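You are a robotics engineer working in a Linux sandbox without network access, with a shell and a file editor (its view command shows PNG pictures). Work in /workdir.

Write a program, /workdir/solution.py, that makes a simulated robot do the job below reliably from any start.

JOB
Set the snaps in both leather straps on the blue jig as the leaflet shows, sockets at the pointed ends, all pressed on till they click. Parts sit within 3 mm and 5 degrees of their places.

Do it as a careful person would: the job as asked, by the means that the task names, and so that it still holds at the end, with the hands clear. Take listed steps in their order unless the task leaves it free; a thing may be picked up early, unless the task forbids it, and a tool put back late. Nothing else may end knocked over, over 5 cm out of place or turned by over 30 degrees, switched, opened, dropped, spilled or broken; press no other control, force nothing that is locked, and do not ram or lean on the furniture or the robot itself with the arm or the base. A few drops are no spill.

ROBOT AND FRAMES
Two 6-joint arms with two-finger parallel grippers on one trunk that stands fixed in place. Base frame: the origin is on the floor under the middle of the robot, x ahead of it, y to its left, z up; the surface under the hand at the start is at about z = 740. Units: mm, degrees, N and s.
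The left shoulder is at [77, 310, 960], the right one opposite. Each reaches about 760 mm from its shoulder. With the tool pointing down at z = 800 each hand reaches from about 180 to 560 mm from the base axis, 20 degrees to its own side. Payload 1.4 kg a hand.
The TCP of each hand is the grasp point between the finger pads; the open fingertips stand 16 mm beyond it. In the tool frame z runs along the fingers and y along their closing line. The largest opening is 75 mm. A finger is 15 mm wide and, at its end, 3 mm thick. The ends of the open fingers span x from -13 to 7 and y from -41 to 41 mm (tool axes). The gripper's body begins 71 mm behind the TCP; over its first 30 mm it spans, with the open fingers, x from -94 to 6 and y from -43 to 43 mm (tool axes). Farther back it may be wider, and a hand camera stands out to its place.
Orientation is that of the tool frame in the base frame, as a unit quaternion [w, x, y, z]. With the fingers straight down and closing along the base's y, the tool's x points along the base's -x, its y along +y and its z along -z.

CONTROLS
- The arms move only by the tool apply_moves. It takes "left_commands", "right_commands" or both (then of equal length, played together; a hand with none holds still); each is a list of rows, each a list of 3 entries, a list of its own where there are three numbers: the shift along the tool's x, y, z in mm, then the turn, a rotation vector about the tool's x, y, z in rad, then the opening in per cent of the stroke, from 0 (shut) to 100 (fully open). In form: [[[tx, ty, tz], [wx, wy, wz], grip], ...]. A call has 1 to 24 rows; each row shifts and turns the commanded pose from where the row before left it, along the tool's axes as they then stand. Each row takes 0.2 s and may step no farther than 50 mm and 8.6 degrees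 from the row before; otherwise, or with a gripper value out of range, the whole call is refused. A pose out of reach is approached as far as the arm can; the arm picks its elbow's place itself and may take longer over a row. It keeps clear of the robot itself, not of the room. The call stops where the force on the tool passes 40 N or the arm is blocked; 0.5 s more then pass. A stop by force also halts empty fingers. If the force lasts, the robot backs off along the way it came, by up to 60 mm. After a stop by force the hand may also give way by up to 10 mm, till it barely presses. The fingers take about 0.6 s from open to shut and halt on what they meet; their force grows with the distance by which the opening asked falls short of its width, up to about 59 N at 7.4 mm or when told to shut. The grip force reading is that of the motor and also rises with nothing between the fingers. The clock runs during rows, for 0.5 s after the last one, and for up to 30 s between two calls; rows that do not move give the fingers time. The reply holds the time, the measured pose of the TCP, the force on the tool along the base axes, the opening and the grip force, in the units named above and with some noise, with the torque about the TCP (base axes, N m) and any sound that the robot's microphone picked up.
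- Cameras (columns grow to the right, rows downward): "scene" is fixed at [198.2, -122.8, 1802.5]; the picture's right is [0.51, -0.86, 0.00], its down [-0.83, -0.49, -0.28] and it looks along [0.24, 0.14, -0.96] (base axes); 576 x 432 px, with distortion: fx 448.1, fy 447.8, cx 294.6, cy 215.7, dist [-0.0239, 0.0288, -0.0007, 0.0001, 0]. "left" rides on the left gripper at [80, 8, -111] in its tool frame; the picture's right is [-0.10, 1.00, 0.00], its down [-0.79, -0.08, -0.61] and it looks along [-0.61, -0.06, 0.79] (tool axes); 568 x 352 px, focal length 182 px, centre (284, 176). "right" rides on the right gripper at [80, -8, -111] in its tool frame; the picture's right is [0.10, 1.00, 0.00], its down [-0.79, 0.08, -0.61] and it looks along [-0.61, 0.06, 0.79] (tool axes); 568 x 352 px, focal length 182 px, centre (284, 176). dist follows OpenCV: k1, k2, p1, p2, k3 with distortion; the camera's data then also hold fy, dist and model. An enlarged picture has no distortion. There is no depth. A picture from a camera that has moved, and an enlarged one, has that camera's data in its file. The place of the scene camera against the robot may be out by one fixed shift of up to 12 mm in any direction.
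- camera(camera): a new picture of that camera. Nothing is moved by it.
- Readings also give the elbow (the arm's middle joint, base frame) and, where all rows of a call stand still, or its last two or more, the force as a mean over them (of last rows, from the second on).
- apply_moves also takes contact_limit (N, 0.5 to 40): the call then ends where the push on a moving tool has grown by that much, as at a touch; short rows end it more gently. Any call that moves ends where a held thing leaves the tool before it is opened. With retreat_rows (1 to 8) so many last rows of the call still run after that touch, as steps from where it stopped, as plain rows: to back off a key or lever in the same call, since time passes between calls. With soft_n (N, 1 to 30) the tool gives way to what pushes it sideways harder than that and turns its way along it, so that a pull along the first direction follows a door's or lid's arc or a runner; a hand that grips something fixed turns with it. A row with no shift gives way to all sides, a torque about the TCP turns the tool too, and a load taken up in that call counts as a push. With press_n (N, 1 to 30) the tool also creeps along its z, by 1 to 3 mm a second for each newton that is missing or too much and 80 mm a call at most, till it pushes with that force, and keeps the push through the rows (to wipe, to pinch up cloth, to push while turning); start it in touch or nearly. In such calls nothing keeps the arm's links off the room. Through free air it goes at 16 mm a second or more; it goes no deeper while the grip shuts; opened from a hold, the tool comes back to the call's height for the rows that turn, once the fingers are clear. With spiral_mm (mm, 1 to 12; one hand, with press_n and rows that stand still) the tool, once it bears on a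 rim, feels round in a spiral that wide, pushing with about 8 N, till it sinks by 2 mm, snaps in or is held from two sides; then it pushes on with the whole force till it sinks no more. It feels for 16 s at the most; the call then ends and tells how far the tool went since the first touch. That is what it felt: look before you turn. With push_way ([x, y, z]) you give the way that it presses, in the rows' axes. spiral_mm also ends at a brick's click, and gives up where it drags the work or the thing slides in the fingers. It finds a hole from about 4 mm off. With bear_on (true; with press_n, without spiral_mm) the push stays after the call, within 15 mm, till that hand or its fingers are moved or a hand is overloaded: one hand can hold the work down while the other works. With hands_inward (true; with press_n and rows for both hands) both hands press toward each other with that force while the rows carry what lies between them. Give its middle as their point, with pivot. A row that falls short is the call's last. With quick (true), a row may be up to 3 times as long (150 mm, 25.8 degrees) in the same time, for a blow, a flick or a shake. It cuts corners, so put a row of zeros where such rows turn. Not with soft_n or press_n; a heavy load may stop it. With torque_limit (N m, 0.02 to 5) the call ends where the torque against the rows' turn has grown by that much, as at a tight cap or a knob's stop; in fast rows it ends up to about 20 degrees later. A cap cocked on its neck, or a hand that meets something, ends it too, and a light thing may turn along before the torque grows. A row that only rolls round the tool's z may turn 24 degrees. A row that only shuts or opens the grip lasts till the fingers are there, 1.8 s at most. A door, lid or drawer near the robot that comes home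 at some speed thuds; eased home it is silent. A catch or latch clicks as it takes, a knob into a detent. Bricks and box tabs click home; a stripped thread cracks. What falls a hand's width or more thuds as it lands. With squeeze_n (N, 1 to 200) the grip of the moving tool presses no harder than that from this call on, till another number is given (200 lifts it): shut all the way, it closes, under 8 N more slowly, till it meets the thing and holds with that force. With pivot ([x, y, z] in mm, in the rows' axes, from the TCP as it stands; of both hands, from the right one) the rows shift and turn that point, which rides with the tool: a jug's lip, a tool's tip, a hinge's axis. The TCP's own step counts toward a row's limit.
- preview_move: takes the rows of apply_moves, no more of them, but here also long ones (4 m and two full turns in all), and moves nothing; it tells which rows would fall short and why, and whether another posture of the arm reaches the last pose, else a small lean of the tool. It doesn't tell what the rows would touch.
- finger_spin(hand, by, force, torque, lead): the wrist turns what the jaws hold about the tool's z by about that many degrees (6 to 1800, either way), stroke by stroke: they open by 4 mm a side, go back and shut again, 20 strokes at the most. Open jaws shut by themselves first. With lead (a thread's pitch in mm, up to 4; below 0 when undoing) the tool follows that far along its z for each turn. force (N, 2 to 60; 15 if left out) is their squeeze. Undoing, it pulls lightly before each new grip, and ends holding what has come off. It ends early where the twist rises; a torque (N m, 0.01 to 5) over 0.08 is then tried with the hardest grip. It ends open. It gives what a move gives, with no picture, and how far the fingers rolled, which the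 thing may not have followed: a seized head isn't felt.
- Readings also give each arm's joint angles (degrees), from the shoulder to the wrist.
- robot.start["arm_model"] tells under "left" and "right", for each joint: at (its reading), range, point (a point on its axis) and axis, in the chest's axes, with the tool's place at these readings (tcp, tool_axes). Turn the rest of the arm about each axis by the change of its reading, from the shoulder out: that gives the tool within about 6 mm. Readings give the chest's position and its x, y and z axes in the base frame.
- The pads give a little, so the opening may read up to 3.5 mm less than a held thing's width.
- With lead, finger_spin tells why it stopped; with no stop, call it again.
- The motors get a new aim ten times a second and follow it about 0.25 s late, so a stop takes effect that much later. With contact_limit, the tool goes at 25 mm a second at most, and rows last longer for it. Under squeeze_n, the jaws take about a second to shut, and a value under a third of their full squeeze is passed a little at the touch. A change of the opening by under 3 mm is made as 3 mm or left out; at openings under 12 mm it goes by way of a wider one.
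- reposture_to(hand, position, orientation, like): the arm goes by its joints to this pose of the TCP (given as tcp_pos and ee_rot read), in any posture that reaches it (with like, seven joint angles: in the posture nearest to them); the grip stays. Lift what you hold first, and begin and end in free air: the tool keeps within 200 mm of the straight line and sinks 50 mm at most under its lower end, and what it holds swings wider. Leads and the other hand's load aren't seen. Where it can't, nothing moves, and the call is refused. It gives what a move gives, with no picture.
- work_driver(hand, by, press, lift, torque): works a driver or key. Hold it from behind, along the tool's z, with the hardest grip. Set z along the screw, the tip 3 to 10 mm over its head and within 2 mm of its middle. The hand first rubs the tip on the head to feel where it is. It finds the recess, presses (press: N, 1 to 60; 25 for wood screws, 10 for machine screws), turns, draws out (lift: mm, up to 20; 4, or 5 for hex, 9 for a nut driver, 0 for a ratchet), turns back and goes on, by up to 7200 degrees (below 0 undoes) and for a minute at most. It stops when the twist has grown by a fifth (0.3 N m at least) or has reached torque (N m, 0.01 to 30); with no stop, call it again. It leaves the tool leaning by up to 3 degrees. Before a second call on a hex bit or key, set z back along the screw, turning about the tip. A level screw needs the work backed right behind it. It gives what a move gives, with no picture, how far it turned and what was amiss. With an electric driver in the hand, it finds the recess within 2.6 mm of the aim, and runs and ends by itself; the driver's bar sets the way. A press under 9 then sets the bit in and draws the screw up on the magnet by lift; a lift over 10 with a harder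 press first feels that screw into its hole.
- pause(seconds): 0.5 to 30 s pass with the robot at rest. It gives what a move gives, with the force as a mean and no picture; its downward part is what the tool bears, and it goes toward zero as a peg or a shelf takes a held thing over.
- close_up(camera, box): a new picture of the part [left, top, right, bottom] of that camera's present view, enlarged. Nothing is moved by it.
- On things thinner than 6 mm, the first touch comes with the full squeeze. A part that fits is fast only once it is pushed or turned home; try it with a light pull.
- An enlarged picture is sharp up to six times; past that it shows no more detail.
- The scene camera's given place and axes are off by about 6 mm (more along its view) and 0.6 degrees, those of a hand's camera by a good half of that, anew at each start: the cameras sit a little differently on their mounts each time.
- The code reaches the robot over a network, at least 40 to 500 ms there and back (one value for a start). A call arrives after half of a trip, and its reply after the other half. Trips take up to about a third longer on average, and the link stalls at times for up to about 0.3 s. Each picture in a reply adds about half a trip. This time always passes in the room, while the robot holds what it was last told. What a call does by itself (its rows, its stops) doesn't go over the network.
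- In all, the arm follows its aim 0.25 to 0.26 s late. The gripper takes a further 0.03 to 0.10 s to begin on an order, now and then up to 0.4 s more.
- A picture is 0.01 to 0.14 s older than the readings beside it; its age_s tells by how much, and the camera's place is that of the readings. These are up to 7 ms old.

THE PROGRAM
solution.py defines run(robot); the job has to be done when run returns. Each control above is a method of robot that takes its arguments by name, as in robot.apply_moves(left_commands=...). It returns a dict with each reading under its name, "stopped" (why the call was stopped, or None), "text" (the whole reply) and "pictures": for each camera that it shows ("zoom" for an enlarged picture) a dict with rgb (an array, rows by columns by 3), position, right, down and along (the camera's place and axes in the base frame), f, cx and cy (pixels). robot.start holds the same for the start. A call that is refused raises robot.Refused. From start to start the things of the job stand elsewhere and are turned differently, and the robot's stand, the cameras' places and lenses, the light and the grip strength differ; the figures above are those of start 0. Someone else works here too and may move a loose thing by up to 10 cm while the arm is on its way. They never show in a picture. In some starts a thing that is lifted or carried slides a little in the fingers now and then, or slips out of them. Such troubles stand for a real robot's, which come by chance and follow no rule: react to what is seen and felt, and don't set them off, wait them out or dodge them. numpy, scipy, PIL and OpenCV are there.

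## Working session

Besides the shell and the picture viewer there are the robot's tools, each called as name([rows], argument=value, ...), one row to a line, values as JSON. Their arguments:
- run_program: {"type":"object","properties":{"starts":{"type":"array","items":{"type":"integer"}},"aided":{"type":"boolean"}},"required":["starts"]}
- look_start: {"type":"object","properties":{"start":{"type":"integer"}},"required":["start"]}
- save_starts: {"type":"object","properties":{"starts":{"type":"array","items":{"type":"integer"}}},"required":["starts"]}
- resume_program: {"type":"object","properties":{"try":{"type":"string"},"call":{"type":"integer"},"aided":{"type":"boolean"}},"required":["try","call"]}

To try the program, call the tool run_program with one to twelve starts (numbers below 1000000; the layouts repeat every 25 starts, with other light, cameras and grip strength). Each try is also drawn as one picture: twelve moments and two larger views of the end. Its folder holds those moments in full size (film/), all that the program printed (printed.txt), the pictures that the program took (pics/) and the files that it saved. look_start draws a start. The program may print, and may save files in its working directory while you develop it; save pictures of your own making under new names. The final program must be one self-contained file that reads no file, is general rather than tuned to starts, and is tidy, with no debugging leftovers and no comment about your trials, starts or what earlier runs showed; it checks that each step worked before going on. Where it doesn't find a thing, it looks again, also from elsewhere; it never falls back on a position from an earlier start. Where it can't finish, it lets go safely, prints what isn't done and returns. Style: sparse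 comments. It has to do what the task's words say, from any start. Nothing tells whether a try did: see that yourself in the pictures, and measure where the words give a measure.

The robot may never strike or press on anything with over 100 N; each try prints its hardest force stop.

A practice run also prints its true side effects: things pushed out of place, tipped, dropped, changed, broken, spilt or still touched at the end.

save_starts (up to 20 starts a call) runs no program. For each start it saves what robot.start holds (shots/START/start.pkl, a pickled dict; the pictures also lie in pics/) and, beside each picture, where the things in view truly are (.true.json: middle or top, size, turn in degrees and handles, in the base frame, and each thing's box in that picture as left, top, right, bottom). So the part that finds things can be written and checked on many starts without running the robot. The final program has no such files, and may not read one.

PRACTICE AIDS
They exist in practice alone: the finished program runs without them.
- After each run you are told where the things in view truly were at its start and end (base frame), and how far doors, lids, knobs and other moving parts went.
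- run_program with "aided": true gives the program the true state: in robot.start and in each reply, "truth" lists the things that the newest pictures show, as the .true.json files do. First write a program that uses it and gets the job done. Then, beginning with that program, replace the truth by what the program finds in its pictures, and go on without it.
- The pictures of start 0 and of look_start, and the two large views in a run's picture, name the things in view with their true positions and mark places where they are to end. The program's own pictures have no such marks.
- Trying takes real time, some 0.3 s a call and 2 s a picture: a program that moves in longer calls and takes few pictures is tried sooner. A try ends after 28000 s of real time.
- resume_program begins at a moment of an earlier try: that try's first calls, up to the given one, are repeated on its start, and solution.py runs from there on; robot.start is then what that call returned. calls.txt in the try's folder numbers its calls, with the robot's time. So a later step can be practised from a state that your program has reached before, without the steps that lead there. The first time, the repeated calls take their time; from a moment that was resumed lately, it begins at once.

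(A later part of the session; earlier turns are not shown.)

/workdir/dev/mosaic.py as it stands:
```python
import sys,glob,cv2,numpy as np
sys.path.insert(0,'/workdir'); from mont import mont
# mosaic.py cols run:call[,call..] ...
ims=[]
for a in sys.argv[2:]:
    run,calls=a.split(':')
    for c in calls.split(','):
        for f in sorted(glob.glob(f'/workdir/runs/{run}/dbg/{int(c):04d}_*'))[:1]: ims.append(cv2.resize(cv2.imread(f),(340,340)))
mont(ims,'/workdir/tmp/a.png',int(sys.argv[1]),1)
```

View /workdir/tmp/a.png

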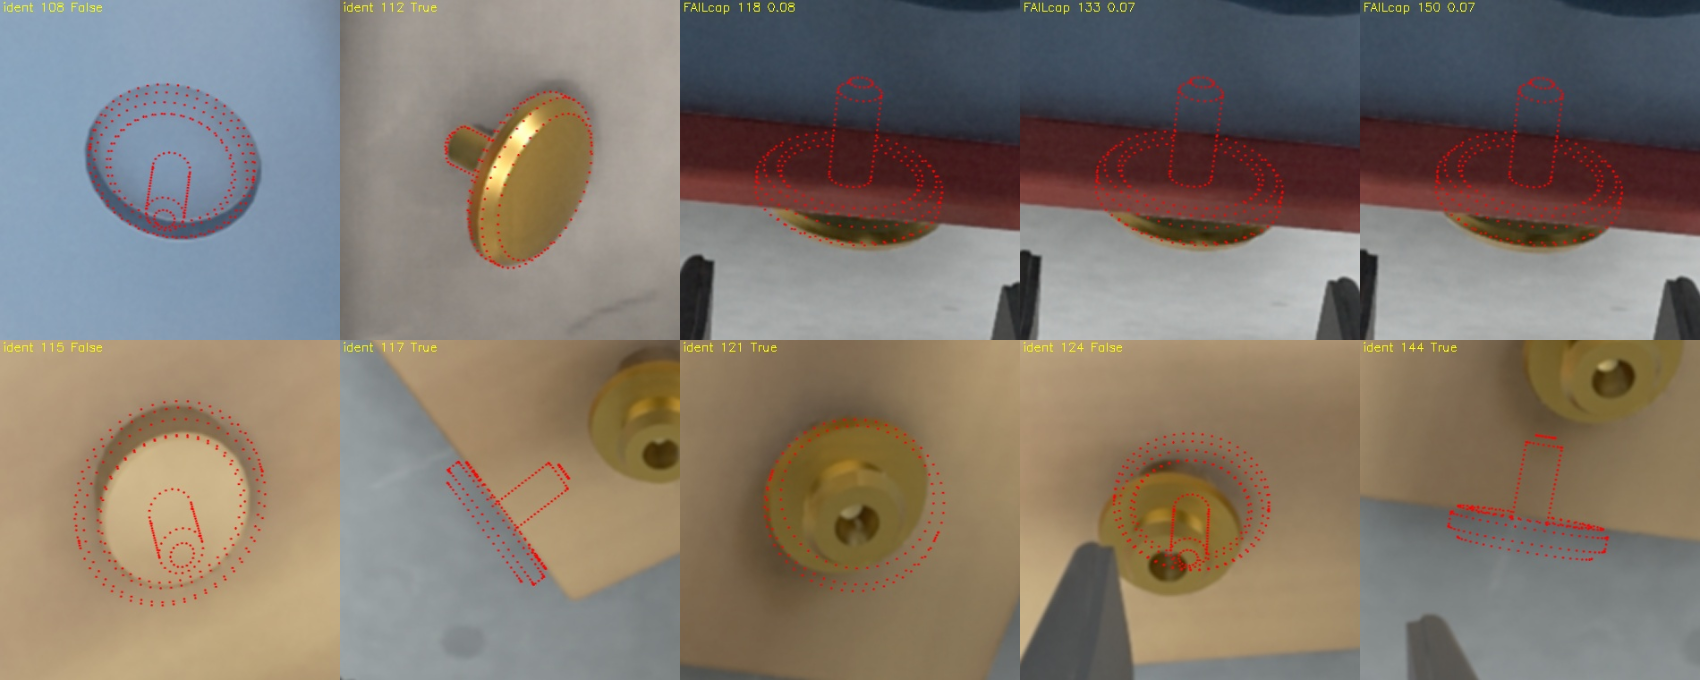

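```bash
cd /workdir && grep -v "reg \|settle\|glimpse" runs/035_start131/log.txt | sed -n '/^\[305\]/,/^\[410\]/p' | cut -c1-120 | sed 's/np.float64//g'; grep -v "reg \|settle\|glimpse" runs/035_start131/log.txt | sed -n '/^\[193\]/,/^\[262\]/p' | cut -c1-120 | grep -v "identify 0.[01]"; grep -v "reg \|settle" runs/035_start134/log.txt | sed -n '/^\[641\]/,/^\[658\]/p' | cut -c1-120 | head -16; ls runs/035_start134/dbg | tail -3;  python3 dev/mosaic.py 5 035_start131:319,359,362,374,402 035_start134:658 035_start131:200,201,202,203,204,205,206,207,208,209,210,211,212,213
```

```text
[305] CHAOS brass cap [514.15 161.53 802.86]
[307] SETBACK the brass cap has slipped out
[311]  identify 0.21 [495.59 152.32 769.86] 113 0.50
[314]  identify 0.16 [504.71 149.78 752.53] 7 0.50
[315]  identify 0.18 [468.89 186.25 772.01] 148 0.51
[316]  identify 0.33 [542.59 157.83 761.59] 131 0.24
[319]  identify 0.32 [541.64 158.33 761.22] 128 0.23
[319]  lies [-43.58 168.09   8.35] 127.82985518716684
[319] across left [(253.83530151717912), 40, 1] 127.82985518716684
[319] pick brass cap left 40.00000000000001
[325]    measure brass cap [-0.08 -0.82  0.8 ] tilt 0.1 score 0.22 bulk 0.63
[346]  at [ 0.51 -1.15 -1.07]
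[347]  shut 0.0
[348] SETBACK the brass cap does not sit in the fingers
[353]  identify 0.18 [501.93 150.33 760.99] 10 0.52
[354]  identify 0.18 [605.68 152.09 761.76] 116 0.81
[355]  identify 0.20 [527.99 115.87 769.69] 109 0.49
[356]  identify 0.25 [555.19 167.18 761.21] 128 0.28
[359]  identify 0.26 [554.88 167.04 761.21] 128 0.30
[359]  lies [-32.36 177.86   8.34] 127.82985518716684
[359] across left [(321.3353015171791), 40, 1] 127.82985518716684
[359] pick brass cap left 40.00000000000001
[362] SETBACK the brass cap is not where it was
[367]  identify 0.18 [504.07 151.05 760.99] 10 0.52
[368]  identify 0.27 [556.75 166.78 761.21] 128 0.28
[371]  identify 0.27 [556.93 166.36 761.21] 128 0.29
[371]  lies [-30.95 177.72   8.34] 127.82985518716684
[371] across left [(321.3353015171791), 40, 1] 127.82985518716684
[371] pick brass cap left 40.00000000000001
[374] SETBACK the brass cap is not where it was
[379]  identify 0.18 [504.07 150.39 760.99] 10 0.53
[380]  identify 0.27 [557.07 166.5  761.21] 128 0.28
[383]  identify 0.25 [552.68 167.43 761.21] 128 0.29
[383]  lies [-35.83 178.67   8.34] 127.82985518716684
[383] across left [(321.3353015171791), 40, 1] 127.82985518716684
[383] pick brass cap left 40.00000000000001
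[389]    measure brass cap [ 1.08 -1.21 -0.81] tilt 0.3 score 0.18 bulk 0.65
[392] SETBACK the brass cap is not where it was
[397]  identify 0.19 [504.53 150.18 760.99] 10 0.53
[398]  identify 0.20 [530.82 115.93 769.71] 109 0.49
[399]  identify 0.27 [557.64 166.31 761.21] 128 0.28
[402]  identify 0.20 [550.31 169.49 761.17] 128 0.32
[402]  lies [-39.29 181.21   8.3 ] 127.82985518716684
[402] across left [(308.6646984828209), 40, 1] 127.82985518716684
[402] pick brass cap left 40.00000000000001
[405] SETBACK the brass cap is not where it was
[410]  identify 0.18 [505.28 149.82 760.99] 10 0.52
[193] SETBACK the brass cap has slipped out
[197]  identify 0.49 [516.77  69.53 740.  ] 0 0.33
[200]  identify 0.46 [514.89  70.47 740.  ] 0 0.32
[200]  lies [-22.34  77.9  -12.79] 0.0
[200] pick brass cap right 27.999999999999996
[206]    measure brass cap [ 0.13 -0.33  1.45] tilt -0.4 score 0.36 bulk 0.89
[210]  table 6.145610269212966 741.3860181607132
[218]  at [-0.27  0.42 -0.75]
[219]  shut 0.0
[220] SETBACK the brass cap does not sit in the fingers
[226]  identify 0.44 [517.09  68.8  740.  ] 0 0.30
[229]  identify 0.45 [517.45  68.98 740.  ] 0 0.32
[229]  lies [-20.11  76.64 -12.79] 0.0
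[229] pick brass cap right 27.999999999999996
[236]    measure brass cap [-0.18  0.06  1.27] tilt -0.4 score 0.36 bulk 0.87
[238]  table 5.9053765872117765 741.1992060100696
[242]  at [0.76 0.86 0.67]
[243]  shut 0.0
[244] SETBACK the brass cap does not sit in the fingers
[250]  identify 0.45 [517.58  68.43 740.  ] 0 0.29
[253]  identify 0.42 [517.63  68.25 740.  ] 0 0.29
[253]  lies [-20.13  76.32 -12.78] 0.0
[253] pick brass cap right 27.999999999999996
[261]    measure brass cap [-0.58  0.79  1.56] tilt -0.5 score 0.35 bulk 0.89
[263]  table 0.6902193573222348 741.4816376394444
[266]  at [0.4  1.26 0.62]
[267]  shut 3.1
[268]  held [ 6.86  0.13 23.31]
[275]    measure brass cap [ 0.46 -0.01 -0.32] tilt 0.2 score 0.40 bulk 0.81
[275]  target 0.45019752 [ 0.04  0.01 -0.  ]
[278]    measure brass cap [-0.03  0.01  0.01] tilt 0.0 score 0.40 bulk 0.80
[278]  target 0.38712013 [ 0.1  -0.03  0.  ]
[278]  over [ 2.37  1.57 11.41]
[279]  down [ 0.34  0.03 -0.19]
[281]    measure brass cap [ 0.11 -0.03 -0.03] tilt 0.1 score 0.29 bulk 0.69
[281]  SEEN brass cap right [ 0.02 -0.16 -0.04] lean 28
[285]  identify 0.32 [533.35  -9.46 752.72] 0 0.30
[285]  lies [-0.02 -0.23  0.  ] 0.0
[285] CHECKPOINT step 3 435.5
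[285] ==== 3 brass cap (85, 24, -3.6) 435.5
[285] pick brass cap left 34.00000000000001
[294]    measure brass cap [0.71 0.28 0.1 ] tilt -0.1 score 0.37 bulk 0.89
[299]  at [ 1.43 -0.58  0.48]
[300]  shut 3.1
[302]  held [ 9.7  -0.23 22.74]
[305] CHAOS brass cap [514.15 161.53 802.86]
[307] SETBACK the brass cap has slipped out
[311]  identify 0.21 [495.59 152.32 769.86] 113 0.50
[316]  identify 0.33 [542.59 157.83 761.59] 131 0.24
[319]  identify 0.32 [541.64 158.33 761.22] 128 0.23
[319]  lies [-43.58 168.09   8.35] 127.82985518716684
[319] across left [np.float64(253.83530151717912), 40, 1] 127.82985518716684
[319] pick brass cap left 40.00000000000001
[325]    measure brass cap [-0.08 -0.82  0.8 ] tilt 0.1 score 0.22 bulk 0.63
[346]  at [ 0.51 -1.15 -1.07]
[347]  shut 0.0
[348] SETBACK the brass cap does not sit in the fingers
[355]  identify 0.20 [527.99 115.87 769.69] 109 0.49
[356]  identify 0.25 [555.19 167.18 761.21] 128 0.28
[359]  identify 0.26 [554.88 167.04 761.21] 128 0.30
[359]  lies [-32.36 177.86   8.34] 127.82985518716684
[359] across left [np.float64(321.3353015171791), 40, 1] 127.82985518716684
[359] pick brass cap left 40.00000000000001
[362] SETBACK the brass cap is not where it was
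[368]  identify 0.27 [556.75 166.78 761.21] 128 0.28
[371]  identify 0.27 [556.93 166.36 761.21] 128 0.29
[371]  lies [-30.95 177.72   8.34] 127.82985518716684
[371] across left [np.float64(321.3353015171791), 40, 1] 127.82985518716684
[371] pick brass cap left 40.00000000000001
[374] SETBACK the brass cap is not where it was
[380]  identify 0.27 [557.07 166.5  761.21] 128 0.28
[383]  identify 0.25 [552.68 167.43 761.21] 128 0.29
[383]  lies [-35.83 178.67   8.34] 127.82985518716684
[383] across left [np.float64(321.3353015171791), 40, 1] 127.82985518716684
[383] pick brass cap left 40.00000000000001
[389]    measure brass cap [ 1.08 -1.21 -0.81] tilt 0.3 score 0.18 bulk 0.65
[392] SETBACK the brass cap is not where it was
[398]  identify 0.20 [530.82 115.93 769.71] 109 0.49
[399]  identify 0.27 [557.64 166.31 761.21] 128 0.28
[402]  identify 0.20 [550.31 169.49 761.17] 128 0.32
[402]  lies [-39.29 181.21   8.3 ] 127.82985518716684
[402] across left [np.float64(308.6646984828209), 40, 1] 127.82985518716684
[402] pick brass cap left 40.00000000000001
[405] SETBACK the brass cap is not where it was
[411]  identify 0.24 [558.47 165.76 761.2 ] 128 0.28
[414]  identify 0.28 [557.03 165.91 761.2 ] 128 0.29
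[414]  lies [-32.8  178.18   8.34] 127.82985518716684
[414] across left [np.float64(321.3353015171791), 40, 1] 127.82985518716684
[414] pick brass cap left 40.00000000000001
[420]    measure brass cap [-0.02  0.5  -0.55] tilt 0.4 score 0.17 bulk 0.65
[423] SETBACK the brass cap is not where it was
[428]  identify 0.20 [506.81 152.55 769.25] 128 0.53
[432]  identify 0.23 [559.12 166.06 761.2 ] 128 0.29
[435]  identify 0.24 [557.8  165.45 761.2 ] 128 0.29
[435]  lies [-32.18 177.94   8.34] 127.82985518716684
[435] across left [np.float64(321.3353015171791), 40, 1] 127.82985518716684
[435] pick brass cap left 40.00000000000001
[441]    measure brass cap [ 1.13 -0.83 -1.05] tilt -0.1 score 0.17 bulk 0.65
[444] SETBACK the brass cap is not where it was
[449]  identify 0.22 [505.41 149.79 771.35] 143 0.53
[453]  identify 0.25 [559.21 165.28 761.2 ] 128 0.29
[456]  identify 0.27 [556.56 165.94 761.2 ] 128 0.30
[456]  lies [-33.98 178.58   8.34] 127.82985518716684
[456] across left [np.float64(321.3353015171791), 40, 1] 127.82985518716684
[456] pick brass cap left 40.00000000000001
[459] SETBACK the brass cap is not where it was
[465]  identify 0.25 [557.44 166.21 762.58] 138 0.27
[468]  identify 0.27 [559.8  164.75 761.19] 128 0.31
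[468]  lies [-30.85 177.78   8.34] 127.82985518716684
[468] across left [np.float64(321.3353015171791), 40, 1] 127.82985518716684
[468] pick brass cap left 40.00000000000001
[471] SETBACK the brass cap is not where it was
[476]  identify 0.21 [505.89 150.13 771.66] 146 0.52
[480]  identify 0.21 [559.36 164.97 761.19] 128 0.27
[483]  identify 0.24 [560.26 164.79 761.19] 128 0.30
[483]  lies [-30.5  178.01   8.34] 127.82985518716684
[483] across left [np.float64(321.3353015171791), 40, 1] 127.82985518716684
[483] pick brass cap left 40.00000000000001
[486] SETBACK the brass cap is not where it was
[492]  identify 0.31 [550.6  185.67 761.29] 124 0.29
[496]  identify 0.30 [559.65 164.92 761.19] 128 0.28
[499]  identify 0.26 [560.39 164.5  761.19] 128 0.31
[499]  lies [-30.59 177.83   8.34] 127.82985518716684
[499] across left [np.float64(321.3353015171791), 40, 1] 127.82985518716684
[499] pick brass cap left 40.00000000000001
[502] SETBACK the brass cap is not where it was
[508]  identify 0.31 [551.4  185.61 761.24] 128 0.30
[511]  identify 0.23 [542.94 183.01 760.97] 10 0.29
[512]  identify 0.29 [554.2  166.06 761.19] 128 0.30
[515]  identify 0.23 [559.91 164.33 761.19] 128 0.29
[515]  lies [-31.28 177.78   8.34] 127.82985518716684
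[515] across left [np.float64(321.3353015171791), 40, 1] 127.82985518716684
[515] pick brass cap left 40.00000000000001
[518] SETBACK the brass cap is not where it was
[524]  identify 0.26 [560.   164.67 761.18] 128 0.28
[527]  identify 0.28 [559.41 164.79 761.18] 128 0.29
[527]  lies [-31.94 178.23   8.34] 127.82985518716684
[527] across left [np.float64(321.3353015171791), 40, 1] 127.82985518716684
[527] pick brass cap left 40.00000000000001
[530] SETBACK the brass cap is not where it was
[536]  identify 0.25 [560.2  164.62 761.18] 128 0.28
[539]  identify 0.26 [561.17 163.55 761.18] 128 0.30
[539]  lies [-30.12 177.2    8.34] 127.82985518716684
[539] across left [np.float64(321.3353015171791), 40, 1] 127.82985518716684
[539] pick brass cap left 40.00000000000001
[542] SETBACK the brass cap is not where it was
[542] Traceback (most recent call last):
  File "solution.py", line 1992, in finish
    job.do(*step); checkpoint(job, f'step {i + 1}')
    ~~~~~~^^^^^^^
  File "solution.py", line 1841, in do
    self.set_part(min(spare, key=lambda part: norm(part.pose.p - scene.jig.pose(seat))), seat)
    ~~~~~~~~~~~~~^^^^^^^^^^^^^^^^^^^^^^^^^^^^^^^^^^^^^^^^^^^^^^^^^^^^^^^^^^^^^^^^^^^^^^^^^^^^^
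  File "solution.py", line 1592, in set_part
    raise Trouble(reason)
<run_path>.Trouble: the brass cap is not where it was

[542] CHECKPOINT failed 793.6
[544] TRUTH left snap jig [489.0, -41.0, 751.0] -5.0 0
[544] TRUTH left brass snap cap [562.0, 156.0, 758.0] 18.0 127
[544] TRUTH left brass snap cap [533.0, -21.0, 759.0] -89.0 0
[544] TRUTH left brass snap cap [448.0, -13.0, 759.0] -71.0 0
[544] TRUTH left brass snap cap [406.0, -11.0, 759.0] -62.0 0
[544] TRUTH left brown leather strap [682.0, -64.0, 756.0] -86.0 0
[544] TRUTH left nickel snap cap [453.0, -242.0, 767.0] -83.0 0
[544] TRUTH left nickel snap cap [459.0, -292.0, 767.0] -83.0 0
[544] TRUTH left nickel snap cap [465.0, -342.0, 767.0] -83.0 0
[544] TRUTH left nickel snap cap [471.0, -391.0, 767.0] -83.0 0
[544] TRUTH left black leather strap [746.0, -60.0, 756.0] -86.0 0
[544] TRUTH left brass snap socket [557.0, 168.0, 763.0] -53.0 0
[544] TRUTH left brass snap socket [494.0, 245.0, 763.0] -51.0 0
[544] TRUTH left brass snap stud [588.0, 128.0, 764.0] -51.0 0
[544] TRUTH left brass snap stud [525.0, 206.0, 764.0] -51.0 0
[544] TRUTH left nickel snap socket [517.0, -335.0, 763.0] -83.0 0
[545] TRUTH scene snap jig [489.0, -41.0, 751.0] -5.0 0
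[545] TRUTH scene brass snap cap [562.0, 156.0, 758.0] 18.0 127
[545] TRUTH scene brass snap cap [533.0, -21.0, 759.0] -89.0 0
[545] TRUTH scene brass snap cap [448.0, -13.0, 759.0] -71.0 0
[545] TRUTH scene brass snap cap [406.0, -11.0, 759.0] -62.0 0
[545] TRUTH scene brown leather strap [682.0, -64.0, 756.0] -86.0 0
[545] TRUTH scene nickel snap cap [453.0, -242.0, 767.0] -83.0 0
[545] TRUTH scene nickel snap cap [459.0, -292.0, 767.0] -83.0 0
[545] TRUTH scene nickel snap cap [465.0, -342.0, 767.0] -83.0 0
[545] TRUTH scene nickel snap cap [471.0, -391.0, 767.0] -83.0 0
[545] TRUTH scene black leather strap [746.0, -60.0, 756.0] -86.0 0
[545] TRUTH scene brass snap socket [557.0, 168.0, 763.0] -53.0 0
[545] TRUTH scene brass snap socket [494.0, 245.0, 763.0] -51.0 0
[545] TRUTH scene brass snap stud [588.0, 128.0, 764.0] -51.0 0
[545] TRUTH scene brass snap stud [525.0, 206.0, 764.0] -51.0 0
[545] TRUTH scene nickel snap socket [517.0, -335.0, 763.0] -83.0 0
[641] CHAOS brass stud [549.16 -15.69 804.74]
[643] SETBACK the brass stud has slipped out
[648]  glimpse [599.37  -4.19 747.3 ]
[649]  identify 0.24 [599.24  -4.05 749.06] 143 0.46
[652]  identify 0.12 [599.24  -4.05 749.06] 143 0.88
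[652]  glimpse [552.11 -15.64 757.02]
[653]  identify 0.00 [551.64 -15.52 765.28] 113 0.92
[653]  glimpse [573.96  -3.57 747.86]
[654]  identify 0.00 [577.92  -0.67 748.96] 113 0.92
[654]  glimpse [575.29  17.81 747.86]
[655]  identify 0.26 [579.42  27.09 748.29] 128 0.33
[658]  identify 0.21 [571.93  22.63 748.61] 128 0.33
0654_10_ident.jpg
0655_11_ident.jpg
0658_12_ident.jpg
```

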